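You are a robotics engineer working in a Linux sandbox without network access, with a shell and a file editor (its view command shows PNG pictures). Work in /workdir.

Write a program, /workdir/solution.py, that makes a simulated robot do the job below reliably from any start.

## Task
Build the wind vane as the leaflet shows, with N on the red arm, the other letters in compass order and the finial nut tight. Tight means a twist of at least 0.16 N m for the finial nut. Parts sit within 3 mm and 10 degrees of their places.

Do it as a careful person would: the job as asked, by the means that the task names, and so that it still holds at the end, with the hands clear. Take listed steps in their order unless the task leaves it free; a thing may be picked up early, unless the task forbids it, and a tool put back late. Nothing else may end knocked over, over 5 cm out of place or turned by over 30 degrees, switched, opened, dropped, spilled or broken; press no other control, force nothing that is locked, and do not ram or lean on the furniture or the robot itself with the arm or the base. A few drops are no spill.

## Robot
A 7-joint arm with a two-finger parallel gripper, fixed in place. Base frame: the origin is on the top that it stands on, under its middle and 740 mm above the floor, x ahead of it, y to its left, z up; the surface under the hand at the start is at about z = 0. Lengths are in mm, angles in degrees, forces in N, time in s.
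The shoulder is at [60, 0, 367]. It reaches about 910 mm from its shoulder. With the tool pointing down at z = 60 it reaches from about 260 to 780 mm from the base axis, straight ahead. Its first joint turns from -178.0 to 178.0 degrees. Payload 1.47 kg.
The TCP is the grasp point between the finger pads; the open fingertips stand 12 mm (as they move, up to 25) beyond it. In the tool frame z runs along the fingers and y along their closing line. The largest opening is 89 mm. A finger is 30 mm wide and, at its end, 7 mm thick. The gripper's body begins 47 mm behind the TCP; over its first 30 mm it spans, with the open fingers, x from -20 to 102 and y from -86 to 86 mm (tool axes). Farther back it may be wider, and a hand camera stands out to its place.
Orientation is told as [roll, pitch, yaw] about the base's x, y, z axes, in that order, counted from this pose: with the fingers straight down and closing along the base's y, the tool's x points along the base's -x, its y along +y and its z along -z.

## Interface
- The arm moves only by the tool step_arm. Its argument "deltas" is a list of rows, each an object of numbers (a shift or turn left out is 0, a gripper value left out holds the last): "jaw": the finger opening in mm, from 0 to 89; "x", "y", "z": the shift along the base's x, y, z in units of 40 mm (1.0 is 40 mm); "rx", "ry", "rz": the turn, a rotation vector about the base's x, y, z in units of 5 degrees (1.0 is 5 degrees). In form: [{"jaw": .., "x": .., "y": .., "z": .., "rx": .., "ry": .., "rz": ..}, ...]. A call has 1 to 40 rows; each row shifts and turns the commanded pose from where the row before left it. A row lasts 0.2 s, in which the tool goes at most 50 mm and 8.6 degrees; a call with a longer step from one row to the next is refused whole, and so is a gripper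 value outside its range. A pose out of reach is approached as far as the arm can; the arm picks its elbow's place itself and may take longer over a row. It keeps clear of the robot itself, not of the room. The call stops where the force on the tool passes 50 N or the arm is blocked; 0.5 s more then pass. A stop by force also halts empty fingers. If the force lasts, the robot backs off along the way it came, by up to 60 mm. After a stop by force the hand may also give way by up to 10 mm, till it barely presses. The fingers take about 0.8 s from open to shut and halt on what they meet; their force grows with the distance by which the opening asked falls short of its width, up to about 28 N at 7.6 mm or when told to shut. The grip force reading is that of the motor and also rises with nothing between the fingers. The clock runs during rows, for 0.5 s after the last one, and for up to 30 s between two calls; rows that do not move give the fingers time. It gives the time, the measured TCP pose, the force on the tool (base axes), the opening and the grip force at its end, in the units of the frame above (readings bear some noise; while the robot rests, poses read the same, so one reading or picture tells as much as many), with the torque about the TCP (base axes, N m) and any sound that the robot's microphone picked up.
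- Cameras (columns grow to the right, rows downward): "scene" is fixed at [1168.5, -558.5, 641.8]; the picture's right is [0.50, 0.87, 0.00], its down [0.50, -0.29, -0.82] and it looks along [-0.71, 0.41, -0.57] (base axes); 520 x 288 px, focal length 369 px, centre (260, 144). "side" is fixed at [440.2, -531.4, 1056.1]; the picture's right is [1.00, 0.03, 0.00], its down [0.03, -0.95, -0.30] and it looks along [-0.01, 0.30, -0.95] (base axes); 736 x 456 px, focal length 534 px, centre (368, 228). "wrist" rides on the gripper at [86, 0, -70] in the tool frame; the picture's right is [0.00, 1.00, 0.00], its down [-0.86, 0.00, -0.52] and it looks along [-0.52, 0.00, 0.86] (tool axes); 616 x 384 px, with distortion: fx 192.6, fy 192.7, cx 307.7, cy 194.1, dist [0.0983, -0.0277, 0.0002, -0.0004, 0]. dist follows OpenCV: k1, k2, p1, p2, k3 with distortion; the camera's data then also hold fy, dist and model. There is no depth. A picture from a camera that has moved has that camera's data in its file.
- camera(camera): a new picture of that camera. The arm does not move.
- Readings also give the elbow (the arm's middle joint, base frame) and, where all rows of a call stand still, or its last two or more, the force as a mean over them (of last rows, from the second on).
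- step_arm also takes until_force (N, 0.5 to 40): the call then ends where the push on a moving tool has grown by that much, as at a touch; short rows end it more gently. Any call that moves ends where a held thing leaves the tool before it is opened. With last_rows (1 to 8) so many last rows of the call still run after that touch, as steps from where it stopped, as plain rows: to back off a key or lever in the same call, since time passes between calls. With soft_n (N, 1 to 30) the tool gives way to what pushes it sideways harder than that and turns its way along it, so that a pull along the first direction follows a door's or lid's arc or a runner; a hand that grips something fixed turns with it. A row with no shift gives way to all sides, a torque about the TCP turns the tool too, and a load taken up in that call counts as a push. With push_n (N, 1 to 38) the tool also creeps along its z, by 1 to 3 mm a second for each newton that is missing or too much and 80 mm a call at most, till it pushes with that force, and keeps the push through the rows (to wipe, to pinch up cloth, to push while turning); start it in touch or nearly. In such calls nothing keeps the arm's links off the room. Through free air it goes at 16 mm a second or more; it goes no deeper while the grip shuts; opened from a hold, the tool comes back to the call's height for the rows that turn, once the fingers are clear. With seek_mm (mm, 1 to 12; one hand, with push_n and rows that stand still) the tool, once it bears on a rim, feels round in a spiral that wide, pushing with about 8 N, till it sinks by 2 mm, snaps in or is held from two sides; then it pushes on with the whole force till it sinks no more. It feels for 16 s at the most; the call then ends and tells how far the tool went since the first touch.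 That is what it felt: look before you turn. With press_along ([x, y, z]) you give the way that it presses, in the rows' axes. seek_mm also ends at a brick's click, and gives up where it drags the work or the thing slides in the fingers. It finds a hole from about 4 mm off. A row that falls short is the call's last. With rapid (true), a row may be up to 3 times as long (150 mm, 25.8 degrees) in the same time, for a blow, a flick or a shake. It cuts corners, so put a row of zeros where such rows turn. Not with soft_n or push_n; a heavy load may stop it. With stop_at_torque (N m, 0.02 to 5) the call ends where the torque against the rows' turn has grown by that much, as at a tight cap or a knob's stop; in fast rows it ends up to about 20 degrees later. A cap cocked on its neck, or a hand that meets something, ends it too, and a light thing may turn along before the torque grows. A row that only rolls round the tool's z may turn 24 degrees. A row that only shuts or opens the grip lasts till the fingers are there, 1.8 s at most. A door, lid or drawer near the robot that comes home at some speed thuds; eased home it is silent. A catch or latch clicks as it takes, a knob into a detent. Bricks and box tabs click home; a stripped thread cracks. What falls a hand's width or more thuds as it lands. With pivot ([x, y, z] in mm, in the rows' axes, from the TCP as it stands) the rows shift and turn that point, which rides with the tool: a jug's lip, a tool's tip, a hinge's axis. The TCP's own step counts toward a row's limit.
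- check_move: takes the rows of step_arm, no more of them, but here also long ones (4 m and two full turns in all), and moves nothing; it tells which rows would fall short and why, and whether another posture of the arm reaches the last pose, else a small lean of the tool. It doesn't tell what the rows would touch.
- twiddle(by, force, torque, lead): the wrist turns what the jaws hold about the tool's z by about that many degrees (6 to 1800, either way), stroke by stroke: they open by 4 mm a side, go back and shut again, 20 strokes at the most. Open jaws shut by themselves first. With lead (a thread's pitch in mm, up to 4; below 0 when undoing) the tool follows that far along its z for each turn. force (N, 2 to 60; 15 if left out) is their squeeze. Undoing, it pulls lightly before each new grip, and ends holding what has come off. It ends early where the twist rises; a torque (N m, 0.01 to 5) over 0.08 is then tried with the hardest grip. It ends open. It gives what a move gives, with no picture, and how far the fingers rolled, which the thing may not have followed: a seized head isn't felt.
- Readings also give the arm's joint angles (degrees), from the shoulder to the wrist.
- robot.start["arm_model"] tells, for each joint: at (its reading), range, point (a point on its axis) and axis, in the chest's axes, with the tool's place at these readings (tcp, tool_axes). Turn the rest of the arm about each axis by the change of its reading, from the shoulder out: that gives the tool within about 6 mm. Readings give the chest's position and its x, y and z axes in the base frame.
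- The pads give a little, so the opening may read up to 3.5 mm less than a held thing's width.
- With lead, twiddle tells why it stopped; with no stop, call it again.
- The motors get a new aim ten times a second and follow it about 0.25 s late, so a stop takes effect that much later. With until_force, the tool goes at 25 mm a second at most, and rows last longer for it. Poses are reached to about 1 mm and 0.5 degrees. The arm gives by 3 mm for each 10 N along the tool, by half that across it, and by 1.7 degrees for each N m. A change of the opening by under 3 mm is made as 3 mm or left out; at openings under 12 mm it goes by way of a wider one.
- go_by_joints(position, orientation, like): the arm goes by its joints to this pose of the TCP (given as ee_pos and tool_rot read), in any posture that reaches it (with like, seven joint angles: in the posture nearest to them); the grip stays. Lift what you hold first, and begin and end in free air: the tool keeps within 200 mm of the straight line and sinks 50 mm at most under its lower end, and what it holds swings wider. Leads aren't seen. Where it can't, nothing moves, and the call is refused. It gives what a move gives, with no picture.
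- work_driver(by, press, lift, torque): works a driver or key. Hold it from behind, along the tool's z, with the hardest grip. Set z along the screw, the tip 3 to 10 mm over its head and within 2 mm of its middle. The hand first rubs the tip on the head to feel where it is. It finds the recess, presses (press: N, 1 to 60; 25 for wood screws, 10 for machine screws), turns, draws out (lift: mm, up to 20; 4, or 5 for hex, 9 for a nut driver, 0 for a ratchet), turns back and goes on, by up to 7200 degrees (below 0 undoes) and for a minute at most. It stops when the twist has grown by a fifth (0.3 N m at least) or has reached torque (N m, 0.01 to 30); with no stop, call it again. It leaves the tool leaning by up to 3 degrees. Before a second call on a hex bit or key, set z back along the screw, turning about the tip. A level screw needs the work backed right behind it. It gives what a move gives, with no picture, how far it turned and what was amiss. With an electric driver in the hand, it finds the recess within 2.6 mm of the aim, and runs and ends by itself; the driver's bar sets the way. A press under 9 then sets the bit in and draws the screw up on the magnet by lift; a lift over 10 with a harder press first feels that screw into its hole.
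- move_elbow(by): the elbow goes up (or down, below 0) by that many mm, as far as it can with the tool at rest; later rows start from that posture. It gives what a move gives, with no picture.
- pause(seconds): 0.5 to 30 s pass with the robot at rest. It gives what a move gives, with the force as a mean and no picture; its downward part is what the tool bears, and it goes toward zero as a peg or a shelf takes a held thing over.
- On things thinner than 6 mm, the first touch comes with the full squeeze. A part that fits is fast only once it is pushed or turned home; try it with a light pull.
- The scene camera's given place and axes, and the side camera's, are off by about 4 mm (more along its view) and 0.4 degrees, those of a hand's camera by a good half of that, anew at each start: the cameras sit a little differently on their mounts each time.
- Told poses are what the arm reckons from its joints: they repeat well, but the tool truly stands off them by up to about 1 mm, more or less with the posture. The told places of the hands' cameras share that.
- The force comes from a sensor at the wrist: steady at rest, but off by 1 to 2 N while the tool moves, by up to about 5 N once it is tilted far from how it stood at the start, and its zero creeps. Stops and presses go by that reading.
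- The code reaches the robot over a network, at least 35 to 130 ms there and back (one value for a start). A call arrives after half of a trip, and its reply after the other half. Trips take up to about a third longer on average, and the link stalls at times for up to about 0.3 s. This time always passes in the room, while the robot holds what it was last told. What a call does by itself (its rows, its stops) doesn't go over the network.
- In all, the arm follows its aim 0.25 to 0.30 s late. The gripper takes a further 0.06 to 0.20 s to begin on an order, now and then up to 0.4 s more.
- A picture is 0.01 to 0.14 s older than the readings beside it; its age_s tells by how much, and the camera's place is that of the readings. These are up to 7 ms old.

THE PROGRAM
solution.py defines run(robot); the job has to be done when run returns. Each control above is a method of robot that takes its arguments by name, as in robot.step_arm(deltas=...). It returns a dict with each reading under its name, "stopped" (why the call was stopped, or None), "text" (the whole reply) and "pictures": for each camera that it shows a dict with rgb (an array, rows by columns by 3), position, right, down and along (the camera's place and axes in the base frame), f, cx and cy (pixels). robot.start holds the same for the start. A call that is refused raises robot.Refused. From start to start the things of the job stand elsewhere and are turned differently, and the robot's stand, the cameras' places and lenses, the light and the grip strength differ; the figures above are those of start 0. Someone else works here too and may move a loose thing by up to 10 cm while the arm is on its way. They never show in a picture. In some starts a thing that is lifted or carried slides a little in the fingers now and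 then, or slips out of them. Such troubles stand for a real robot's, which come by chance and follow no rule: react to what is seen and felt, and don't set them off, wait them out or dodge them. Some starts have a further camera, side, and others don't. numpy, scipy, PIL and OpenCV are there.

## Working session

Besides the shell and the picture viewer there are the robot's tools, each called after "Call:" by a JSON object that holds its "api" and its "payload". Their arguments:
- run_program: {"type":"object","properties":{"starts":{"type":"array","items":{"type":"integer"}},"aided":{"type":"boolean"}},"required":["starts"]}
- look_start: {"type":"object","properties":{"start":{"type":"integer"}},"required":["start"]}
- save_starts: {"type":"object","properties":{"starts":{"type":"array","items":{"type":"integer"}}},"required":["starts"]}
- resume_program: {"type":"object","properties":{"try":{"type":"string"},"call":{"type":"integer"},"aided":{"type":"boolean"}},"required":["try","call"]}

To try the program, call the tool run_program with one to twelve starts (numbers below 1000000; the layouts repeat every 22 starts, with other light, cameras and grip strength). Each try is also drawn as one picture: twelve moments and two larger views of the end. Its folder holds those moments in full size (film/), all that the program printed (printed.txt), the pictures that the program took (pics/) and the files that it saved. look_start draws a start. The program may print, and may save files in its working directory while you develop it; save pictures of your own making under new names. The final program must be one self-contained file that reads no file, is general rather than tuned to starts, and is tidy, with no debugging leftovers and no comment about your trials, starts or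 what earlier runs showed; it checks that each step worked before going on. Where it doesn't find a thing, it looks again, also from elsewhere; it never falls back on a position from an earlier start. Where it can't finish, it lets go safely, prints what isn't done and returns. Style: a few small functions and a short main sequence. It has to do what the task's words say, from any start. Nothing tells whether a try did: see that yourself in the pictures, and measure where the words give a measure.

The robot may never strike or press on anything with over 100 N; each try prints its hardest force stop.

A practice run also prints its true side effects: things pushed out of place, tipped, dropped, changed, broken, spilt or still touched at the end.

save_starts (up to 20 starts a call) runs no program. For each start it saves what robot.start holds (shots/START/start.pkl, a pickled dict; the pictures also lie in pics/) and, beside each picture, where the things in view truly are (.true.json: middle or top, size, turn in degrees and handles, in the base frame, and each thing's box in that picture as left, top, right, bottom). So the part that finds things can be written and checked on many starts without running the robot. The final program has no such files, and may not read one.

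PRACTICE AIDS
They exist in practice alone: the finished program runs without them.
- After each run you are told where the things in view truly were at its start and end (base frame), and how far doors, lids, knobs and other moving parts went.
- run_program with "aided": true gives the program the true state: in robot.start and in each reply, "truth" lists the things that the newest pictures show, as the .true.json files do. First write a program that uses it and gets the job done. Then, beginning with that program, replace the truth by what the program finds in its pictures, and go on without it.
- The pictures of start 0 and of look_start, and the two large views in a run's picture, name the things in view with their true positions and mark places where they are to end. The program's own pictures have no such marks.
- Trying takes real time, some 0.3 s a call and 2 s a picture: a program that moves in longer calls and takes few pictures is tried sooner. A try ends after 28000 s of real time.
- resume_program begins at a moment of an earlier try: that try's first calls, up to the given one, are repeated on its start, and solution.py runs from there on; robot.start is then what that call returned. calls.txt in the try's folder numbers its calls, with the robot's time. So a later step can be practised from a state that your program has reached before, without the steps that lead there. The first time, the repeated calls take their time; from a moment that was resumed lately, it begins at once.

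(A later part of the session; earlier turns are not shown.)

```bash
cd /workdir; cat src/60_scene.py
```

```text
# ---------------------------------------------------------------- keeping track of the bench

ABOVE_ALL, ABOVE_PARTS, ABOVE_BENCH = 285, 110, 50
ALL_SIDES = (-135, -45, 45, 135)
SHIFTED, NEARLY = (3, 3, 0.7, 0.1, 0.1, 2), (1.5, 1.5, 0.7, 1, 1, 3)
MOVABLE, BORNE_OUT = ('board', 'rest', *STEPS), 0.4


class Scene:
    """Where the things are, as the hand camera has seen them."""

    def __init__(self, arm):
        self.arm, self.things, self.seated, self.last_seen = arm, {'stand': pose()}, [], {}
        self.mount = inverse(arm.tool) @ camera_pose(arm.reply['pictures']['wrist'])
        self.calibration, self.surveyed = Calibration(), False

    def put(self, name, T):
        """Notes where a thing is; what is seated on it goes along."""
        for other in self.seated:
            if carrier(other) == name:
                self.put(other, T @ inverse(self.things[name]) @ self.things[other])
        self.things[name] = T
        self.last_seen.pop(name, None)

    def lose(self, name, near):
        self.things.pop(name, None)
        self.last_seen[name] = near * (1, 1, 0)
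        self.seated = [other for other in self.seated if other != name]
        for rider in [other for other in self.seated if carrier(other) == name]:
            self.lose(rider, near)

    def loose(self):
        return [name for name in STEPS if name not in self.seated]

    def missing(self):
        return [name for name in MOVABLE if name not in self.things]

    def picture(self):
        return View(self.arm.robot.camera(camera='wrist')['pictures']['wrist'], self.arm.reply, self.calibration)

    def look(self, targets, ways, distance, floor):
        """Pictures of some targets, each from its way, as far as the arm can get there."""
        space, views = Space(self.things), []
        for target, way in zip(*np.broadcast_arrays(targets, ways)):
            for tool in viewpoints(space, self.arm, self.mount, target, way, distance, floor)[:3]:
                with suppress(Trouble):
                    self.arm.travel(space, hand_balls(round(self.arm.opening)), tool, floor=floor)
                    views.append(self.picture())
                    break
        if not views:
            raise Trouble('the camera cannot get there')
        return views

    def look_round(self, target, distance, sides=(-100, 0, 100), floor=ABOVE_BENCH):
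        return self.look(target, spin(2, heading(-target) + np.array(sides)) @ (0.8 * X + Z), distance, floor)

    def look_over_bench(self):
        spots = [(x, y, 0) for y in (130, -120) for x in np.sign(y) * np.array([330, 110, -110, -330])]
        ways = [Z - 0.25 * np.sign(y) * Y for _, y, _ in spots]
        cross = self.things['cross']
        return self.look(apply(cross, np.array(spots)), ways @ cross[:3, :3].T, 250, ABOVE_PARTS)

    def refit(self, views, name, doubt, reach=4, axes=np.eye(3)):
        """Fits a thing to new pictures, and tells whether they bear it out."""
        T, share = fit(views, name, self.things[name], without(self.things, name), doubt, reach, axes)
        if share > BORNE_OUT:
            self.put(name, T)
        return share > BORNE_OUT

    def find_cross(self):
        """Looks down from high up, ever wider, till the cross is seen. Its red arm gives its y axis."""
        views = []
        for sides in ((-50, 0, 50), (25, -25), (-95, 95)):
            ways = spin(2, sides) @ X
            views += self.look(SHOULDER * X + 380 * ways, Z - 0.15 * ways, 400, ABOVE_ALL)
            found = search(views, ['cross'], {'stand': pose()}, patch(pose(), (0, 800), (-600, 600), 6), 5)
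            if found and found[0].score > (0.62 if len(views) < 6 else 0.5):
                turned = found[0].pose @ yawed([0, 90, 180, 270])
                arms = apply(turned, box((-9, 0, 9), range(50, 120, 5), [ARM_TOP]))
                self.put('cross', turned[votes(views, [evidence(view, ['red'], {}) for view in views], arms).argmax()])
                return views
        raise Trouble('the cross is not to be seen')

    def find_leaflet(self, views):
        """Tries every pose for the leaflet, which stands on an easel beyond the red arm."""
        maps = [evidence(view, COLOURS['leaflet'], {}) for view in views]
        spots = box(range(-300, 301, 15), range(200, 421, 10), [0])
        poses = self.things['cross'] @ pose(spots, spin(2, range(-45, 46, 5))[:, None])
        scores = np.ravel([likeness(views, maps, 'leaflet', row) for row in poses])
        likeliest = np.vstack(poses)[np.argsort(-scores)[:60:5]]
        self.put('easel', best(judged(views, maps, 'leaflet', T, {}, False) for T in likeliest).pose)

    def survey(self):
        """Finds the cross, the leaflet and the parts, and learns how the camera sits on the hand."""
        self.arm.move(shifted(self.arm.tool, max(ABOVE_ALL + 60 - self.arm.tool[2, 3], 0) * Z))
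        self.arm.jaws(0)
        self.things.update({f'walls {turn}': yawed(turn) @ pose(450 * X) for turn in (-45, 0, 45)})
        views = self.find_cross()
        cross = self.things['cross']
        self.things = {'stand': pose(), 'cross': cross, 'walls': cross}
        views += self.look(apply(cross, box((-120, 120), [300], [80])), cross[:3, :3] @ (Z - 0.6 * Y), 380, ABOVE_ALL)
        self.find_leaflet(views)
        views += self.look_over_bench()
        views += self.look_round(cross[:3, 3] + 40 * Z, 220, ALL_SIDES, ABOVE_PARTS)
        self.things['cross'], self.calibration = calibrate(views, 'cross', cross, self.things)
        self.arm.offsets = self.calibration.offsets
        self.arm.tare()
        for view in views:
            view.correct(self.calibration)
        self.put('easel', fit(views, 'leaflet', self.things['easel'], {}, UPRIGHT, 8)[0])
        self.things.update(discover(views, self.missing(), self.things, patch(cross, *BENCH)))
        self.surveyed = True

    def bare(self, views, name):
        """In what share of a thing's place the pictures show the bare bench."""
        points, bare = apply(self.things[name], marks(kind(name))), []
        for view in views:
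            mask = view.coloured(['teal', 'wood']) & ~grown(view.coloured(COLOURS[kind(name)]))
            bare += list(sample(np.float32(mask), view.project(points[view.sees(points, self.things)])[None])[0])
        return np.mean(bare) if len(bare) > 25 else 0

    def come_off(self, views, name):
        """Whether a seated part is plainly missing from the pictures.

        The bearing sits fast, and so does what has the next part on the mast over it; a lost one may be there."""
        over = next((other for other in STEPS[STEPS.index(name) + 1:] if other in HEIGHTS), None)
        if name == 'bearing' or name not in TABS and over in (*self.seated, *self.missing()):
            return False
        T, others = self.things[name], without(self.things, name)
        shown = sum(len(view.outline(name, T, others)) for view in views)
        return shown > 100 and fit(views, name, T, others, NEARLY, 4)[1] < BORNE_OUT / 2

    def forget_moved(self, views):
        for name in MOVABLE:
            if name in self.things and self.bare(views, name) > 0.6:
                self.lose(name, middle_of(name, self.things[name]))

    def find_on_cross(self, name):
        """Looks whether a part has got onto its seat, or hangs on the mast above it."""
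        top = entry(name) if name in HEIGHTS else 0
        heights = {0, *range(top, 0 if name == 'bearing' else max(top - 20, 0), -4)}
        places = [shifted(seat, height * Z) for height in heights for seat in seats(self.things, name)[:3]]
        views = self.review(middle_of(name, shifted(places[0], top / 2 * Z)))
        maps = [evidence(view, COLOURS[kind(name)], self.things) for view in views]
        found = best(judged(views, maps, name, T, self.things, True) for T in places)
        if found.score > 0.6:
            self.put(name, found.pose)
        return name in self.things

    def find_again(self, name):
        """Searches for a thing round the place where it was last, and then all over the bench."""
        if name in self.last_seen:
            near = self.last_seen.pop(name)
            views = self.look_round(near, 260, floor=ABOVE_PARTS)
            self.forget_moved(views)
            area = patch(pose(near), (-220, 220), (-220, 220))
            self.things.update(discover(views, self.missing(), self.things, area, 1, 0.6))
        if name not in self.things:
            views = self.look_over_bench()
            self.forget_moved(views)
            self.things.update(discover(views, self.missing(), self.things, patch(self.things['cross'], *BENCH), 3))
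        return name in self.things

    def best_guess(self, views, name):
        """What lies about where a loose part was, and just how."""
        T, radius, others = self.things[name], bounds(name)[1] + 10, without(self.things, name)
        kin = {kind(other) for other in self.loose() if COLOURS[kind(other)] == COLOURS[kind(name)]}
        maps = [evidence(view, COLOURS[kind(name)], others) for view in views]
        guesses = search(views, sorted(kin), others, patch(pose(middle_of(name, T)), *[(-radius, radius)] * 2, 3), 1)
        return best(guesses + [judged(views, maps, kind(name), T, others, tumbled) for tumbled in (False, True)])

    def inspect(self, name):
        """Looks closely at a loose part, to learn just how it lies and whether its neighbours have moved."""
        middle = middle_of(name, self.things[name])
        views = self.look_round(middle, 150 + bounds(name)[1] / 3)
        score, part, T = self.best_guess(views, name)
        if score < 0.5:
            self.lose(name, middle)
            raise Trouble('it is not where it was')
        if part != kind(name):
            self.things.update({name: self.things[part]} if part in self.things else {}, **{part: T})
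            raise Trouble(f'that was {part}')
        self.put(name, T)
        self.forget_moved(views)
        for other in self.neighbours(name, 70):
            if overlap(name, T, other, self.things[other]):
                self.lose(other, middle)
            elif not self.refit(views, other, NEARLY):
                score, part, U = self.best_guess(views, other)
                if score > 0.6 and part == kind(other):
                    self.put(other, U)
        for other in set(self.last_seen) & set(self.missing()):
            self.find_again(other)

    def neighbours(self, name, within, T=None):
        """The loose parts near a part, or near a pose T of it, the nearest first."""
        gaps = {other: distance(self.things[name] if T is None else T, name, self.things[other], other)
                for other in self.loose() if other != name and other in self.things}
        return [other for other in sorted(gaps, key=gaps.get) if gaps[other] < within]

    def follow_cross(self):
        """Searches for the cross round the place where it stood."""
        cross = self.things['cross']
        views = self.look_round(cross[:3, 3], 330, floor=2 * ABOVE_PARTS)
        found = search(views, ['cross'], without(self.things, 'cross', *self.seated),
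                       patch(cross, (-220, 220), (-220, 220), 6), 2, heading(cross[:3, 0]) + np.arange(-40, 40))
        if found and found[0].score > 0.5:
            self.put('cross', found[0].pose)

    def follow_spin(self, views, name, riders):
        """Finds how far a part has turned on the mast, by its edges and by the colour of what rides on it."""
        self.put(name, centred(self.things, name))
        T, others = self.things[name], without(self.things, name, *riders)
        maps = [evidence(view, COLOURS[kind(riders[0])], others) for view in views if riders]

        def colour(turned):
            scores = [likeness(views, maps, kind(rider), turned @ inverse(T) @ self.things[rider]) for rider in riders]
            return sum(scores, np.zeros(len(turned)))

        turned = T @ yawed(np.arange(-60, 60, 1.5) * (1 if name == 'hub' else 3))
        fits = [fit(views, name, U, without(self.things, name), (0.5, 0.5, 0.5, 0.3, 0.3, 4), 5)
                for U in (turned[colour(turned).argmax()], *turned[::8])]
        self.put(name, max(fits, key=lambda found: found[1] + 0.3 * colour(found[0][None])[0])[0])

    def follow_carrier(self, view, name, T, place):
        """Fits what is to carry the held part (at pose T) to one picture; a level one tells little of depth."""
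        sight = unit(place[:3, 3] - view.camera[:3, 3])
        axes, along = spin(2, heading(sight)), 0.1 + 0.9 * sight[2] ** 4
        self.things[name] = T
        borne_out = self.refit([view], 'cross', (3 * along, *SHIFTED[1:]), 4, axes)
        moved = not borne_out and self.bare([view], 'cross') > 0.25
        if carrier(name) == 'hub':
            self.put('hub', centred(self.things, 'hub'))
            self.refit([view], 'hub', (0.7 * along, 0.7, 0.5, 0.3, 0.3, 5), 4, axes)
        del self.things[name]
        if moved:
            raise Trouble('the cross has moved')

    def review(self, target, sides=(-55, 55)):
        """Looks at what is built so far, which may have shifted or turned. Returns the pictures."""
        views = self.look_round(target, 170, sides)
        if not self.refit(views, 'cross', SHIFTED, 6):
            self.follow_cross()
        if 'hub' in self.seated:
            self.follow_spin(views, 'hub', [name for name in self.seated if carrier(name) == 'hub'])
        if 'vane' in self.seated:
            self.follow_spin(views, 'vane', ['vane'])
        for name in self.seated[::-1]:
            if self.come_off(views, name):
                self.lose(name, self.things[name][:3, 3])
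        self.forget_moved(views)
        return views

    def confirm(self, name, seat):
        """Looks whether a part has come to sit on its seat; from other sides too, if that is not plain."""
        self.things[name] = seat
        self.seated.append(name)
        for sides in ((-55, 55), (-125, 0, 125)):
            views = self.review(middle_of(name, seat), sides)
            if name in self.seated and self.refit(views, name, (2, 2, 3, 3, 3, 5), 5) and sits(self.things, name):
                return
        self.lose(name, seat[:3, 3])
        raise Trouble('it does not sit on its seat')

    def check_all(self):
        """Looks from high above and from all sides whether the parts are still on."""
        self.forget_moved(self.look_round(self.things['cross'][:3, 3] + 60 * Z, 260, ALL_SIDES, 2 * ABOVE_PARTS))
```

```bash
cd /workdir; cat src/20_reach.py src/40_arm.py src/45_viewpoints.py
```

```text
# ---------------------------------------------------------------- the robot's shape and reach

SHOULDER = np.array([60, 0, 367.])
UPPER, FORE, HAND = np.array([(52.5, 0, 293), (-77.5, 0, 342.5), (-76, 0, 246.8)])
JOINT_MIN = np.array([-168, -100, -168, 36, -168, -75, -168])
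JOINT_MAX = np.array([168, 100, 168, 174, 168, 135, 168])
LEAST_WRIST, MOST_SWIVEL, FARTHEST = -5, 60, 1000
DOWN = np.diag([-1., 1, -1])
REFUSED_POSTURES = []


def frames(q):
    """The poses of the seven joints in the postures q; the last is the tool's."""
    R, at, found = np.eye(3), SHOULDER, []
    for i, link in enumerate((0 * Z, 0 * Z, 0 * Z, UPPER, FORE, 0 * Z, HAND)):
        at = at + R @ link
        R = R @ spin(2 - i % 2, q[..., i] + 180 * (i == 6))
        found.append(pose(at, R))
    return np.stack(found, -3)


def warp(q, offsets):
    """What turns a pose that is reckoned from the joint readings q into the true one."""
    return frames(q + offsets)[6] @ inverse(frames(np.array(q))[6])


def postures(tool):
    """Postures that reach a pose, for many angles of the last joint."""
    q7 = np.arange(JOINT_MIN[6], JOINT_MAX[6], 3.)
    R6 = tool[:3, :3] @ spin(2, 180 - q7)
    span = tool[:3, 3] - R6 @ HAND - SHOULDER
    bend = ((span ** 2).sum(1) - UPPER @ UPPER - FORE @ FORE) / (2 * norm(UPPER) * norm(FORE))
    q4 = np.degrees(np.arccos(np.clip(bend, -1, 1)) + np.arccos(unit(UPPER) @ unit(FORE)))
    sin, _, cos = unit(spin(1, -q4) @ UPPER + FORE).T[..., None]
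    u, y6 = unit(span), R6[:, :, 1]
    rise = (u * y6).sum(1, keepdims=True)
    across = unit(y6 - u * rise)
    share = -cos / sin * rise / np.sqrt(np.maximum(1 - rise ** 2, 1e-9))
    found = []
    for side, flip in product((1, -1), (1, -1)):
        aside = side * np.sqrt(np.clip(1 - share ** 2, 0, 1)) * np.cross(u, across)
        z4 = cos * u + sin * (share * across + aside)
        x4 = (u - cos * z4) / sin
        R4 = np.stack([x4, np.cross(z4, x4), z4], -1)
        R3, W = R4 @ spin(1, -q4), R4.swapaxes(1, 2) @ R6
        q1, q3 = np.arctan2(flip * R3[:, 1, 2], flip * R3[:, 0, 2]), np.arctan2(flip * R3[:, 2, 1], -flip * R3[:, 2, 0])
        q5, q6 = np.arctan2(-W[:, 0, 1], W[:, 1, 1]), np.arctan2(-W[:, 2, 0], W[:, 2, 2])
        q2 = flip * np.arccos(np.clip(R3[:, 2, 2], -1, 1))
        q = np.column_stack([*np.degrees([q1, q2, q3]), q4, *np.degrees([q5, q6]), q7])
        found.append(q[(abs(bend) < 1) & (abs(share[:, 0]) < 1)])
    found = np.vstack(found)
    return found[slack(found) > 0]


def slack(q):
    """How far a posture is within those that the robot takes as asked: elbow up and not folded, wrist not flipped."""
    elbow, wrist = np.moveaxis(frames(q)[..., 3:5, :3, 3] - SHOULDER, -2, 0)
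    swivel = np.degrees(np.arccos((unit(np.cross(wrist, elbow)) * unit(np.cross(wrist, Z))).sum(-1)))
    folded = np.interp(abs(q[..., 4] + 40), (65, 90), (166, 159))
    return np.min([play(q), q[..., 5] - LEAST_WRIST, MOST_SWIVEL - swivel, folded - q[..., 3],
                   *[abs(q - refused)[..., 3:6].max(-1) - 8 for refused in REFUSED_POSTURES]], 0)


def play(q):
    """How far the joints are from their limits."""
    return np.minimum(q - JOINT_MIN, JOINT_MAX - q).min(-1)


def in_reach(tools):
    x, y, z = np.einsum('...i,...ij->j...', SHOULDER - tools[..., :3, 3], tools[..., :3, :3])
    return np.hypot(np.hypot(x, y) + HAND[0], z + HAND[2]) < 640


def track(q, goal):
    """The postures that q turn into when the tool goes to a goal nearby with the least motion."""
    for _ in range(3):
        F = frames(q)
        axes = np.stack([F[:, i, :3, 2 - i % 2] for i in range(7)], 1)
        J = np.dstack([np.cross(axes, F[:, 6:, :3, 3] - F[:, :, :3, 3]), 300 * axes])
        miss = np.hstack([goal[..., :3, 3] - F[:, 6, :3, 3], 300 * np.radians(turn_between(F[:, 6], goal))])
        q = q + np.degrees(J @ np.linalg.solve(J.swapaxes(1, 2) @ J + 25 * np.eye(6), miss[..., None]))[..., 0]
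    return q


def tip(opening):
    """How far the fingertips stand beyond the TCP."""
    return np.sqrt(55 ** 2 - (opening / 2 - 9) ** 2) - 29.6


def balls(x, y, z, radius):
    return np.array([(*at, radius) for at in product(x, y, z)], float)


CAMERA = balls([90], [0], [-83], 30)
BODY = np.vstack([
    balls((-16, 16), range(-32, 33, 8), [-49], 6), balls((-4, 4), (-32, -16, 0, 16, 32), [-65], 20),
    balls([0], (-16, 16), (-105, -130, -155, -180), 42),
    balls([-44], [0], (-100, -115), 22), CAMERA, balls([60], [0], [-108], 22)])
LINKS = {2: np.vstack([balls([0], [0], [190], 68), balls([52], (-35, 35), [293], 70)]),
         3: np.vstack([balls([-77], [0], (40, 90, 140), 58), balls([-30], [-65], (0, 40, 80), 58)]),
         4: np.vstack([balls([0], [0], (-165, -125, -40, 0), 54), balls([0], [-55], (-110, -70, -30, 5), 52)]),
         6: balls([0], [0], (-215, -250, -280), 52)}


@cache
def hand_balls(opening):
    """The hand as balls in the tool's frame: rows of x, y, z and radius."""
    side, end, both = opening / 2, tip(opening), np.array([-1, 1])
    return np.vstack([
        BODY, balls(np.linspace(-12.5, 12.5, 6), both * (side + 3.5), end - 3.5 - 5 * np.arange(8), 3.5),
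        balls((-3, 3), both * (side + 6.5), end - 17.5 - 7 * np.arange(5), 6.5),
        balls([0], both * (side + 20), [end - 56], 15), balls([0], both * (0.7 * side + 41), (end - 68, end - 85), 15)])


def load_balls(name, held):
    points = thinned(apply(held, surface(name)), 7)
    return np.column_stack([points, np.full(len(points), 2)])


def lowest(poses, shape):
    return (poses[..., 2, :3] @ shape[:, :3].T - shape[:, 3]).min(-1) + poses[..., 2, 3]


class Space:
    """The free room among some things, above a floor."""

    def __init__(self, things, floor=0):
        self.tree = cKDTree(np.vstack([apply(T, surface(name)) for name, T in things.items()]))
        self.floor = floor

    def room(self, poses, shape):
        """The gap round a shape of balls, for each of its poses; it is told up to 20 mm."""
        gaps = np.full(poses.shape[:-2], 20.)
        for group in filter(len, (shape[shape[:, 3] < 10], shape[shape[:, 3] >= 10])):
            centres = apply(poses, group[:, :3])
            near = self.tree.query(centres, distance_upper_bound=group[:, 3].max() + 20)[0]
            gaps = np.minimum(gaps, (np.minimum(near, centres[..., 2] - self.floor) - group[:, 3]).min(-1))
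        return gaps

    def arm_room(self, q):
        F = frames(q)
        upper_arm = apply(F[..., 2, :, :], LINKS[2][:, :3])[..., None, :]
        body = apply(F[..., 6, :, :], BODY[::3, :3])[..., None, :, :]
        return np.min([norm(upper_arm - body, axis=-1).min((-1, -2)) - 140,
                       *[self.room(F[..., i, :, :], shape) for i, shape in LINKS.items()]], 0)

    def ways(self, *path, clear=12):
        """The postures from which the arm can follow a path, and how awkward each one is."""
        first = q = postures(path[0])
        ease = slack(q)
        for A, B in zip(path, path[1:] + path[-1:]):
            for goal in between(A, B, 30, 10) if len(q) else ():
                q = track(q, goal)
                ease = np.where(gap(frames(q)[:, 6], goal)[0] < 0.5, np.minimum(ease, play(q)), 0)
            good = (ease > 0) & (self.arm_room(q) > clear)
            first, q, ease = first[good], q[good], ease[good]
        good = self.arm_room(first) > clear
        first, ease = first[good], ease[good]
        return first, 6 * np.maximum(20 - ease, 0) + np.maximum(abs(first[:, 1:3]) - (70, 40), 0) @ (1.5, 2)


def joint_steps(a, b, degrees):
    """Evenly spaced postures from a (left out) to b."""
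    count = int((abs(b - a) * (1, 1, 1, 1, 0.7, 0.7, 0.5)).max() / degrees) + 1
    return np.linspace(a, b, count + 1)[1:]


def no_peril(q):
    return np.zeros(len(q))


def peril_of_fall(cross, q):
    """How badly a held part would fare if it fell in the postures q: from high up, far out or near the bench's edge."""
    at = (frames(q)[:, 6] @ pose(20 * Z))[:, :3, 3]
    beyond = np.maximum(norm(at[:, :2], axis=1) - 720, 0) + np.maximum(-100 - apply(inverse(cross), at)[:, 1], 0)
    return np.maximum(at[:, 2] - 120, 0) / 100 + beyond / 50


def effort(a, b):
    return norm((a - b) * (1.2, 1.5, 1, 1, 0.7, 0.7, 0.4), axis=-1)


def waypoints(ends):
    """Postures that a route may lead through, from the first end to any other: above them, behind them, at random."""
    layers = [ends]
    for _ in range(5):
        layers.append(track(layers[-1], shifted(frames(layers[-1])[:, 6], 45 * Z)))
    mixed = layers[3][0] + RANDOM.random((200, 1)) * (RANDOM.choice(layers[3][1:], 200) - layers[3][0])
    return np.vstack([*layers[1:], track(ends, backed(frames(ends)[:, 6], 45)), RANDOM.normal(mixed, 20),
                      RANDOM.normal(ends[0], 10, (60, 7)), RANDOM.normal(RANDOM.choice(ends[1:], 60), 10)])


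def shortest_way(nodes, awkward, free, peril):
    """The best way from the first node to one of the goals that follow it; its moves are checked as they come up."""
    risk, checked = 1 + (peril(nodes)[:, None] + peril(nodes)) / 2, set()
    lengths = risk * (effort(nodes[:, None], nodes) + 20 + 15 * np.maximum(-slack(nodes), 0))
    for _ in range(300):
        far, before = dijkstra(lengths, indices=0, return_predecessors=True)
        path = [1 + np.argmin(far[1:1 + len(awkward)] + awkward)]
        if np.isinf(far[path[0]]):
            break
        while path[0]:
            path.insert(0, before[path[0]])
        moves = set(zip(path, path[1:])) - checked
        if not moves:
            return path
        checked |= moves
        for a, b in moves:
            steps = joint_steps(nodes[a], nodes[b], 10)
            lengths[a, b] *= (1 + peril(steps).mean()) / risk[a, b] * (1 + max(-slack(steps).min(), 0) / 10)
            if not free(a, b):
                lengths[a, b] = 0
                lengths[a] *= 1.1
                lengths[:, b] *= 1.1


def route(space, shape, start, goals, awkward, floor, peril=no_peril):
    """Postures that lead from start to one of the goals by free, straight moves of the joints."""
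    def room(q):
        """Away from both ends the hand also keeps above the floor, under which things may have been moved."""
        tools = frames(q)[:, 6]
        funnel = lowest(ends, shape) - 25 + 0.6 * norm(tools[:, None, :2, 3] - ends[:, :2, 3], axis=-1)
        headroom = lowest(tools, shape) - funnel.min(1).clip(max=floor)
        return np.min([space.arm_room(q), space.room(tools, shape), headroom], 0)

    def free(widening, a, b):
        """A move may begin or end in a narrow place, but has to keep clear in between."""
        steps = joint_steps(nodes[a], nodes[b], 1.2)
        gone = widening * np.arange(len(steps))
        needed = np.minimum(margin[a] + gone, margin[b] + gone[::-1]).clip(max=12)
        return all((room(steps[::stride]) > needed[::stride]).all() for stride in (-6, 1))

    if not len(goals):
        raise Trouble('out of reach')
    ends, near = frames(np.array([start, goals[0]]))[:, 6], np.argsort(effort(goals, start) + awkward)[:36:3]
    vias = waypoints(np.vstack([start, goals[near]]))
    nodes = np.vstack([start, goals[near], vias[(play(vias) > -3) & (room(vias) > 16)]])
    margin = room(nodes) - 2
    for widening, risk in dict.fromkeys([(0.6, peril), (0.6, no_peril), (0, no_peril)]):
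        if path := shortest_way(nodes, awkward[near], partial(free, widening), risk):
            return nodes[path]
    raise Trouble('no free way for the arm')


# ---------------------------------------------------------------- driving the arm

def told_pose(reply):
    return pose(reply['ee_pos'], Rotation.from_euler('xyz', reply['tool_rot'], degrees=True).as_matrix() @ DOWN)


class Arm:
    """The arm with its newest readings, which are corrected by the offsets of its joints."""

    def __init__(self, robot):
        self.robot, self.offsets = robot, np.zeros(7)
        self.note(robot.start)
        self.zero, self.span = self.force, self.opening

    def note(self, reply):
        """Takes the readings of a reply and tells why its call was stopped, if it was."""
        self.tool = warp(reply['joint angles'], self.offsets) @ told_pose(reply)
        self.joints = reply['joint angles'] + self.offsets
        self.opening, self.force = reply['gripper_width'], np.array(reply['wrist_force'])
        self.reply = reply
        return reply['stopped']

    def rows(self, goal, step):
        count = min(len(between(self.tool, goal, step, 6)), 40)
        change = np.r_[(goal - self.tool)[:3, 3] / 40, turn_between(self.tool, goal) / 5] / count
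        return [dict(zip(('x', 'y', 'z', 'rx', 'ry', 'rz'), change.tolist()))] * count

    def move(self, goal, step=20, **options):
        """Goes straight to a pose."""
        return self.note(self.robot.step_arm(deltas=self.rows(goal, step), **options))

    def nudge(self, *shifts):
        """Shifts the aim a little, step by step, and rests, so that the force reads true."""
        rows = [dict(zip('xyz', np.divide(shift, 40).tolist())) for shift in shifts]
        return self.note(self.robot.step_arm(deltas=rows + [{}, {}]))

    def tare(self):
        """Rests, and takes the force and the opening as those to compare later readings with."""
        self.nudge()
        self.zero, self.span = self.force, self.opening

    def push(self):
        return self.force - self.zero

    def circle(self, radius):
        angles = np.linspace(0, 2 * np.pi, 11)
        ring = radius * np.column_stack([np.cos(angles), np.sin(angles), 0 * angles])
        return self.nudge(*np.diff([0 * Z, *ring, 0 * Z], axis=0))

    def orbit(self, centre, degrees):
        """Goes gently round an upright axis."""
        count = int(abs(degrees) / 2) + 1
        return self.note(self.robot.step_arm(deltas=[{'rz': float(degrees) / 5 / count}] * count, until_force=3,
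                                             pivot=((centre - self.tool[:3, 3]) * (1, 1, 0)).tolist()))

    def jaws(self, opening):
        return self.note(self.robot.step_arm(deltas=[{'jaw': float(min(opening, 89))}]))

    def empty(self):
        return self.opening < 2

    def slipped(self):
        """Whether the jaws have shut further since the tare: on nothing, or on something else, such as the mast."""
        return self.empty() or self.opening < self.span - 5

    def holds(self, hold):
        return abs(self.opening - hold.width) < min(4, hold.width / 2)

    def hop(self, q):
        """Goes by the joints to a posture nearby, and tells whether the robot took that posture."""
        goal = frames(q - self.offsets)[6]
        angles = Rotation.from_matrix(goal[:3, :3] @ DOWN).as_euler('xyz', degrees=True)
        try:
            reply = self.robot.go_by_joints(position=goal[:3, 3].tolist(), orientation=angles.tolist(),
                                            like=(q - self.offsets).tolist())
        except self.robot.Refused:
            if abs(self.joints - q).max() < 30:
                REFUSED_POSTURES.append(q)
            return False
        if stop := self.note(reply):
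            raise Trouble(stop)
        return (gap(frames(self.joints), frames(q))[1] < [60] * 2 + [18] * 5).all()

    def travel(self, space, shape, *path, floor=50, peril=no_peril):
        """Goes round everything to the start of a path, in a posture that can follow it."""
        for stride in (45, 35, 25, 20, 15, 10):
            nodes = route(space, shape, self.joints, *space.ways(*path, clear=9), floor, peril)
            if all(self.hop(q) for a, b in zip(nodes, nodes[1:]) for q in joint_steps(a, b, stride)):
                return
        raise Trouble('the robot refuses every way')


def viewpoints(space, arm, mount, target, way, distance, floor):
    """Tool poses from which the hand camera sees a target from about that way and distance, the best first."""
    count = 3000
    ways = unit(unit(way) + RANDOM.normal(0, 0.9, (count, 3)) * RANDOM.random((count, 1)))
    farther = 1 + 0.9 * RANDOM.random(count) ** 2
    right = unit(np.cross(ways, RANDOM.normal(size=(count, 3))))
    axes = np.stack([right, np.cross(right, ways), -ways], -1) @ spin(0, RANDOM.uniform(-22, -4, count))
    eyes = target + ways * distance * farther[:, None]
    tools = pose(eyes, axes) @ inverse(mount)
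    cost = np.degrees(np.arccos(ways @ unit(way))) + 70 * (farther - 1) + lean(tools) ** 2 / 150
    cost += 0.06 * gap(tools, arm.tool)[1]
    hand = hand_balls(round(arm.opening))
    rows = np.flatnonzero(in_reach(tools) & (ways[:, 2] > 0.3) & (lowest(tools, hand) > floor + 15))
    rows = rows[np.argsort(cost[rows])[:600]]
    rows = rows[space.room(tools[rows], hand) > 15]
    sight = np.linspace(eyes[rows], target + 50 * ways[rows], 16)
    rows = rows[space.tree.query(sight, distance_upper_bound=8)[0].min(0) > 7]
    found = []
    for i in rows:
        q, awkward = space.ways(tools[i])
        if len(q):
            found.append((cost[i] + 0.08 * (norm(q - arm.joints, axis=1) + awkward).min(), i))
        if len(found) == 6:
            break
    return [tools[i] for _, i in sorted(found)]
```

```bash
cd /workdir; cat src/70_steps.py src/90_run.py
```

```text
# ---------------------------------------------------------------- handling the parts

TOUCH = 1.6


def grip(scene, name, hold):
    """Shuts the jaws on a part. Returns the hold as it has turned out, and the poses that lift the part."""
    arm, lying = scene.arm, on_top(name, scene.things[name])
    path = pick_path(Space(without(scene.things, name)), name, hold, lying)
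    arm.jaws(hold.opening)
    arm.travel(Space(scene.things), hand_balls(hold.opening), *path)
    if not scene.refit([scene.picture()], name, NEARLY):
        raise Trouble('it is not where it was')
    above, tool, *lift = scene.things[name] @ inverse(lying) @ path
    stopped = arm.move(backed(tool, 25), 10, until_force=6) or arm.move(tool, 3, until_force=6)
    if stopped and gap(arm.tool, tool)[0] > 2.5:
        BLOCKED_GRIPS.append(tool)
        arm.move(above)
        raise Trouble('the hand met something')
    arm.jaws(0)
    if not 0.75 * hold.width - 1 < arm.opening < hold.width + 4:
        arm.jaws(hold.opening)
        arm.move(above)
        raise Trouble('the jaws missed it')
    return hold._replace(tool=hold.tool @ pose((inverse(tool) @ arm.tool)[:3, 3] * (1, 0, 1))), lift


def pick(scene, name, hold):
    """Takes a part up, and returns the hold as it has turned out."""
    hold, lift = grip(scene, name, hold)
    del scene.things[name]
    for goal in lift:
        scene.arm.move(goal, 8, until_force=12)
    return hold


def carry(scene, name, plan, above):
    """Brings the held part to the loft above its place, which it first meets at that height."""
    arm, tool = scene.arm, plan.place @ plan.hold.tool
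    loads = [load_balls(name, inverse(tool) @ shifted(plan.place, -sag * Z)) for sag in (0, SAG)]
    shape = np.vstack([hand_balls(plan.hold.width), *loads])
    if not arm.empty():
        arm.travel(Space(scene.things), shape, *place_path(tool, above + LOFT),
                   peril=partial(peril_of_fall, scene.things['cross']))
    if arm.empty():
        raise Trouble('it slipped out')


def seen_in_hand(scene, view, name, hold):
    """Guesses at the held part's pose in the tool's frame: first as it was gripped, and then slid, swung or turned."""
    tool, across = scene.arm.tool, scene.arm.tool[:3, 1]
    gripped, down = tool @ inverse(hold.tool), unit(across * across[2] - Z)
    sight = middle_of(name, gripped) - view.camera[:3, 3]
    maps, unlikely = [evidence(view, COLOURS[kind(name)], scene.things)], 0.1 if kind(name) == 'scoop' else 0.05

    def fitted(T, third, doubt, handicap, about=None):
        aside = unit(np.cross(across, third))
        axes = np.column_stack([aside, across, np.cross(aside, across)])
        T, share = fit([view], name, T, scene.things, doubt, 5, axes, about)
        return Guess(share + 0.4 * likeness([view], maps, kind(name), T[None])[0] - handicap, name, inverse(tool) @ T)

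    guesses = [fitted(gripped, sight, (1.5, 0.5, 0.15, 1, 3, 1), 0)]
    for sag in range(3, SAG + 8, 3):
        guesses.append(fitted(shifted(gripped, sag * down), down, (0.3, 0.5, 3, 1, 0.7, 1), unlikely))
    for sag, swing in product((0, 5, 10), (12, -12, 25, -25)):
        swung = shifted(tool, sag * down) @ pose(18 * Z, spin(1, swing)) @ pose(-18 * Z) @ inverse(hold.tool)
        guesses.append(fitted(swung, sight, (2, 0.5, 0.7, 1, 4, 1), 2.4 * unlikely))
    if kind(name) == 'scoop' and hold.width > 30:
        cup = apply(gripped, CUP_MIDDLE[None])[0]
        for turn in range(-16, 13, 4):
            turned = twisted(gripped, np.r_[0, 0, 0, turn * gripped[:3, 2]], cup)
            guesses.append(fitted(turned, sight, (1, 0.5, 0.15, 0.3, 3, 4), 0.05, cup))
    return guesses


def lower(arm, goal, rims, slack):
    """Feels the tool down to a goal, slowly at the rims (heights above it), and circles where the part catches.

    Tells whether the part got there but for the slack, or else out of the fingers."""
    circles = 2 * len(rims)
    for _ in range(80):
        miss, force = (goal - arm.tool)[:3, 3], arm.push()
        left, caught = -miss[2], force[2] > TOUCH
        if left < (slack if caught else 0.3) or arm.slipped():
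            return True
        if not caught:
            step = np.clip(min(left - rim - 2.5 for rim in (*rims, 0) if left > rim - 6), 0.9, 8)
            free = left > max(rims) + 0.5 and norm(force[:2]) < TOUCH
            aside = 0.7 * miss[:2] if free else 0.15 * force[:2]
            arm.nudge(*[np.r_[aside, -step] / 2] * 2)
        elif circles:
            arm.circle(1.7 - 0.6 * (circles % 2 == 0))
            circles -= 1
        else:
            break
    return False


def touch_down(arm, goal, within):
    """Lowers the tool to a goal, slowly within some height above it. Tells whether the held part touched on the way."""
    arm.tare()
    lower(arm, goal, np.arange(0, within + 1, 5), np.inf)
    return arm.push()[2] > TOUCH


def sounded(arm, guesses, rim):
    """Feels how far the held part has slid down, by setting it on a rim. Returns its pose in the tool's frame."""
    arm.move(shifted(rim @ inverse(best(guesses).pose), 5 * Z), 4, until_force=6)
    depth = (arm.tool @ guesses[0].pose - rim)[2, 3] + 4
    if touch_down(arm, shifted(arm.tool, -depth * Z), depth):
        misses = [(rim - arm.tool @ found.pose)[2, 3] - 0.5 for found in guesses]
        guesses = [Guess(score - 0.04 * abs(miss), name, held @ pose(miss * (arm.tool @ held)[2, :3]))
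                   for (score, name, held), miss in zip(guesses, misses)]
    else:
        guesses = guesses[:1]
    arm.nudge(3 * Z, 3 * Z)
    return best(guesses).pose


def press(arm, goal, most):
    """Pushes the tool down to a goal with at most that force. Once in touch, it gives way sideways."""
    step = 0.8
    for _ in range(80):
        miss, force = (goal - arm.tool)[:3, 3], arm.push()
        if miss[2] > -0.2 or force[2] > most:
            break
        aside = 0.15 * force[:2] + 0.5 * miss[:2] * (norm(force) < TOUCH)
        arm.nudge(*[np.r_[aside, -step] / 2] * 2)
        left = (arm.tool - goal)[2, 3]
        step = np.clip(min(1.5 * (-miss[2] - left), left - 3), 0.9, 4)


def release(scene, name, hold, T):
    scene.arm.jaws(hold.opening)
    scene.things[name] = T
    scene.arm.move(backed(scene.arm.tool, HOVER), 10, until_force=8)


def set_down(scene, name, plan):
    """Lays the held part on the bench."""
    arm = scene.arm
    carry(scene, name, plan, 0)
    held = best(seen_in_hand(scene, scene.picture(), name, plan.hold)).pose
    tool = plan.place @ plan.hold.tool
    sag = apply(plan.place, surface(name))[:, 2].min() - apply(tool @ held, surface(name))[:, 2].min()
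    touch_down(arm, shifted(tool, min(sag, 0) * Z), abs(sag) + 5)
    release(scene, name, plan.hold, on_top(name, arm.tool @ held))


def line_up(scene, name, plan, above, in_doubt=False):
    """Brings the held part just above its place, by one picture of both. Returns the place and the tool's goal."""
    arm, on_carrier = scene.arm, inverse(scene.things[carrier(name)]) @ plan.place
    carry(scene, name, plan, above)
    view = scene.picture()
    guesses = seen_in_hand(scene, view, name, plan.hold)
    held = best(guesses).pose
    scene.follow_carrier(view, name, arm.tool @ held, plan.place)
    place = scene.things[carrier(name)] @ on_carrier
    if in_doubt or (place @ inverse(held) - place @ plan.hold.tool)[2, 3] > 3:
        held = sounded(arm, guesses, place @ pose((0, 5, above)))
    goal = place @ inverse(held)
    if not arm.holds(plan.hold) or Space(scene.things).room(goal, hand_balls(plan.hold.width)) < -1:
        raise Trouble('it has slid too far in the hand')
    arm.move(shifted(goal, (above + 5) * Z), 4, until_force=6)
    return place, goal


def feel_on(scene, name, plan, rims, slack, beyond=0):
    """Lowers the held part to its place, which it returns.

    If it stays on the rim, it is tried a little aside; if it stays lower down, it is lined up anew."""
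    arm = scene.arm
    for turns, in_doubt in (((0, 1, 2), False), ((0, 3, 4), True), ((5, 6, 7), True)):
        place, goal = line_up(scene, name, plan, rims[0], in_doubt)
        plan = plan._replace(place=place)
        arm.tare()
        for turn in turns:
            aim = shifted(goal, 1.2 * np.sqrt(turn) * spin(2, 137.5 * turn) @ X)
            if turn:
                arm.move(shifted(aim, (rims[0] + 4) * Z), 2, until_force=6)
            if lower(arm, shifted(aim, -beyond * Z), np.add(rims, beyond), slack + beyond):
                return place
            depth = rims[0] - (arm.tool - goal)[2, 3]
            arm.nudge(2 * Z, 2 * Z)
            if depth > 4.5:
                break
        if not arm.slipped():
            arm.move(shifted(arm.tool, (depth + LOFT - 4) * Z), 4)
        if arm.slipped():
            return place
    raise Trouble('it does not go on')


def turn_hub(scene, hold):
    """Turns the hub, which spins freely, by the scoop in the hand to stand as in the leaflet. Returns the motion."""
    arm, hub, start = scene.arm, scene.things['hub'], scene.arm.tool
    stray = min(turn_between(hub, seats(scene.things, 'hub'))[:, 2], key=abs)
    end = hub @ yawed(stray) @ inverse(hub) @ start
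    fixed = without(scene.things, 'hub', *[name for name in STEPS if carrier(name) == 'hub'])
    if abs(stray) > 3 and not arm.slipped() and passable(Space(fixed), hold, (start, end, backed(end, HOVER))):
        arm.orbit(hub[:3, 3], stray)
        scene.put('hub', hub @ yawed(turn_between(start, arm.tool)[2]))
    return scene.things['hub'] @ inverse(hub)


def slide_on(scene, name, plan):
    """Slides the held part onto its tab, its peg or the mast, and lets go."""
    above = entry(name)
    place = feel_on(scene, name, plan, [above, above - THREAD] if name in HEIGHTS else [above], 3.3)
    if carrier(name) == 'hub':
        place = turn_hub(scene, plan.hold) @ place
    release(scene, name, plan.hold, place)
    scene.confirm(name, place)


def fork(mast, yaw, tilt, height):
    """The tool's pose with its fingers on both sides of the mast and their lowest corners at a height."""
    R = spin(2, yaw) @ DOWN @ spin(1, tilt)
    return pose((*mast[:2], height + 3.5) - R @ (-12.5 * np.sign(R[2, 0]) * (tilt != 0), 0, tip(FORK) - 3.5), R)


def fork_path(scene):
    """Tool poses for pushing the bearing down: flat as far as the mast's tip allows, and tilted for the rest."""
    space, mast, foot = Space(without(scene.things, 'bearing')), scene.things['cross'][:3, 3], MAST_FOOT + 10
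    paths = [[fork(mast, yaw, *stage) for stage in ((0, MAST_TOP + 22), (0, foot + 24), (0, foot + 29),
                                                    (tilt, foot + 29), (tilt, foot - 2))]
             for yaw in range(0, 360, 20) for tilt in (40, -40)]
    paths = [path for path in paths if space.room(np.array(path), hand_balls(FORK)).min() > 1]
    costs = [min(space.ways(*path)[1], default=np.inf) + 0.1 * gap(path[0], scene.arm.tool)[1]
             + pose_cost(path[-1], FORK) for path in paths]
    if min(costs, default=np.inf) == np.inf:
        raise Trouble('no room to press it down')
    return paths[np.argmin(costs)]


def press_bearing(scene):
    """Pushes the bearing down the mast with the fingertips."""
    arm, path = scene.arm, fork_path(scene)
    arm.jaws(FORK)
    arm.travel(Space(scene.things), hand_balls(FORK), *path)
    for start, goal in (path[:2], path[3:]):
        arm.move(start, 10)
        arm.tare()
        press(arm, goal, 41)
        left = (arm.tool - goal)[2, 3]
        arm.nudge(*[3 * Z] * 5)
        if left > 5:
            break
    arm.jaws(30)
    arm.move(backed(arm.tool, HOVER), 10, until_force=8)
    scene.confirm('bearing', seats(scene.things, 'bearing')[0])


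def fit_bearing(scene, name, plan):
    """Starts the tight bearing on the mast, and then presses it home."""
    arm = scene.arm
    place, goal = line_up(scene, name, plan, 3)
    arm.tare()
    for radius in (1, 1.7, 2.4):
        press(arm, shifted(goal, -2 * Z), 3.5)
        arm.circle(radius)
    press(arm, shifted(goal, -5 * Z), 14)
    release(scene, name, plan.hold, place)
    press_bearing(scene)


def tighten_nut(scene, hold):
    """Turns the gripped nut tight. After each turn the pads are set so low that they cover it all the way down."""
    arm, seat = scene.arm, seats(scene.things, 'nut')[0]
    low = (*arm.tool[:2, 3], seat[2, 3] + 3 + tip(hold.width))
    for _ in range(10):
        stop = arm.note(arm.robot.twiddle(by=360, force=15, torque=NUT_TORQUE, lead=NUT_LEAD)) or ''
        if 'torque asked for' in stop or arm.empty():
            break
        arm.move(pose(low, spin(2, heading(-arm.tool[:3, 0])) @ DOWN), 3, until_force=6)
    release(scene, 'nut', hold, seat)
    if 'torque asked for' not in stop:
        scene.lose('nut', seat[:3, 3])
        raise Trouble('it does not get tight')
    scene.confirm('nut', seat)


def screw_on_nut(scene, name, plan):
    """Sets the nut on the thread and turns it tight."""
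    feel_on(scene, name, plan, [3], 1.2, beyond=2)
    if not scene.arm.holds(plan.hold):
        raise Trouble('it slipped out')
    tighten_nut(scene, plan.hold)


# ---------------------------------------------------------------- the job

def let_go(scene, name, hold, lying):
    """Frees the hand of a part: on a clear spot of the bench, or else on whatever is under it."""
    arm = scene.arm
    for _ in range(2):
        with suppress(Trouble):
            arm.tare()
            if not arm.empty() and (plan := parking_plan(scene.things, name, hold, lying)):
                return set_down(scene, name, plan)
    if not arm.empty():
        arm.move(shifted(arm.tool, -arm.tool[2, 3] * Z), 4, until_force=4)
        release(scene, name, hold, arm.tool)
    scene.lose(name, arm.tool[:3, 3])


def handle(scene, name, plan, finish):
    """Picks a part and has finish bring it to its place. Where that fails, the hand is freed."""
    lying = scene.things[name]
    plan = plan._replace(hold=pick(scene, name, plan.hold))
    try:
        finish(scene, name, plan)
    except Trouble:
        if name not in (*scene.things, *scene.last_seen):
            let_go(scene, name, plan.hold, lying)
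        scene.review(scene.things['cross'][:3, 3] + 60 * Z)
        raise


def advance(scene, name):
    """Seats a part, or else makes that easier: by clearing its seat, laying it anew or moving a neighbour."""
    if not (name in scene.things or scene.find_on_cross(name) or scene.find_again(name)):
        raise Trouble('it is not to be seen')
    scene.inspect(name)
    if name != 'nut' and sits(scene.things, name):
        return scene.confirm(name, scene.things[name])
    if name == 'bearing' and on_mast(scene.things, name):
        return press_bearing(scene)
    blockers = scene.neighbours(name, 6, seats(scene.things, name)[0])
    if not blockers and (plan := direct_plan(scene.things, name)):
        if name == 'nut' and on_mast(scene.things, name):
            return tighten_nut(scene, grip(scene, name, plan.hold)[0])
        return handle(scene, name, plan, {'bearing': fit_bearing, 'nut': screw_on_nut}.get(name, slide_on))
    moves = [(other, None) for other in blockers] or [
        (name, direct_plan), (name, staging_plan), *[(other, None) for other in (*scene.neighbours(name, 60), name)]]
    for mover, onward in moves:
        if mover != name:
            scene.inspect(mover)
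        if plan := staging_plan(scene.things, mover, onward):
            return handle(scene, mover, plan, set_down)
    raise Trouble('the hand cannot get at it')


def run(robot):
    scene, tries = Scene(Arm(robot)), Counter()
    while scene.loose() and tries[name := scene.loose()[0]] < 15:
        tries[name] += 1
        try:
            if not scene.surveyed:
                scene.survey()
            advance(scene, name)
            if not scene.loose():
                scene.check_all()
        except Trouble as trouble:
            print(f'{name}: {trouble}')
    print('Not done: ' + ', '.join(scene.loose()) if scene.loose() else 'The wind vane is built.')
```

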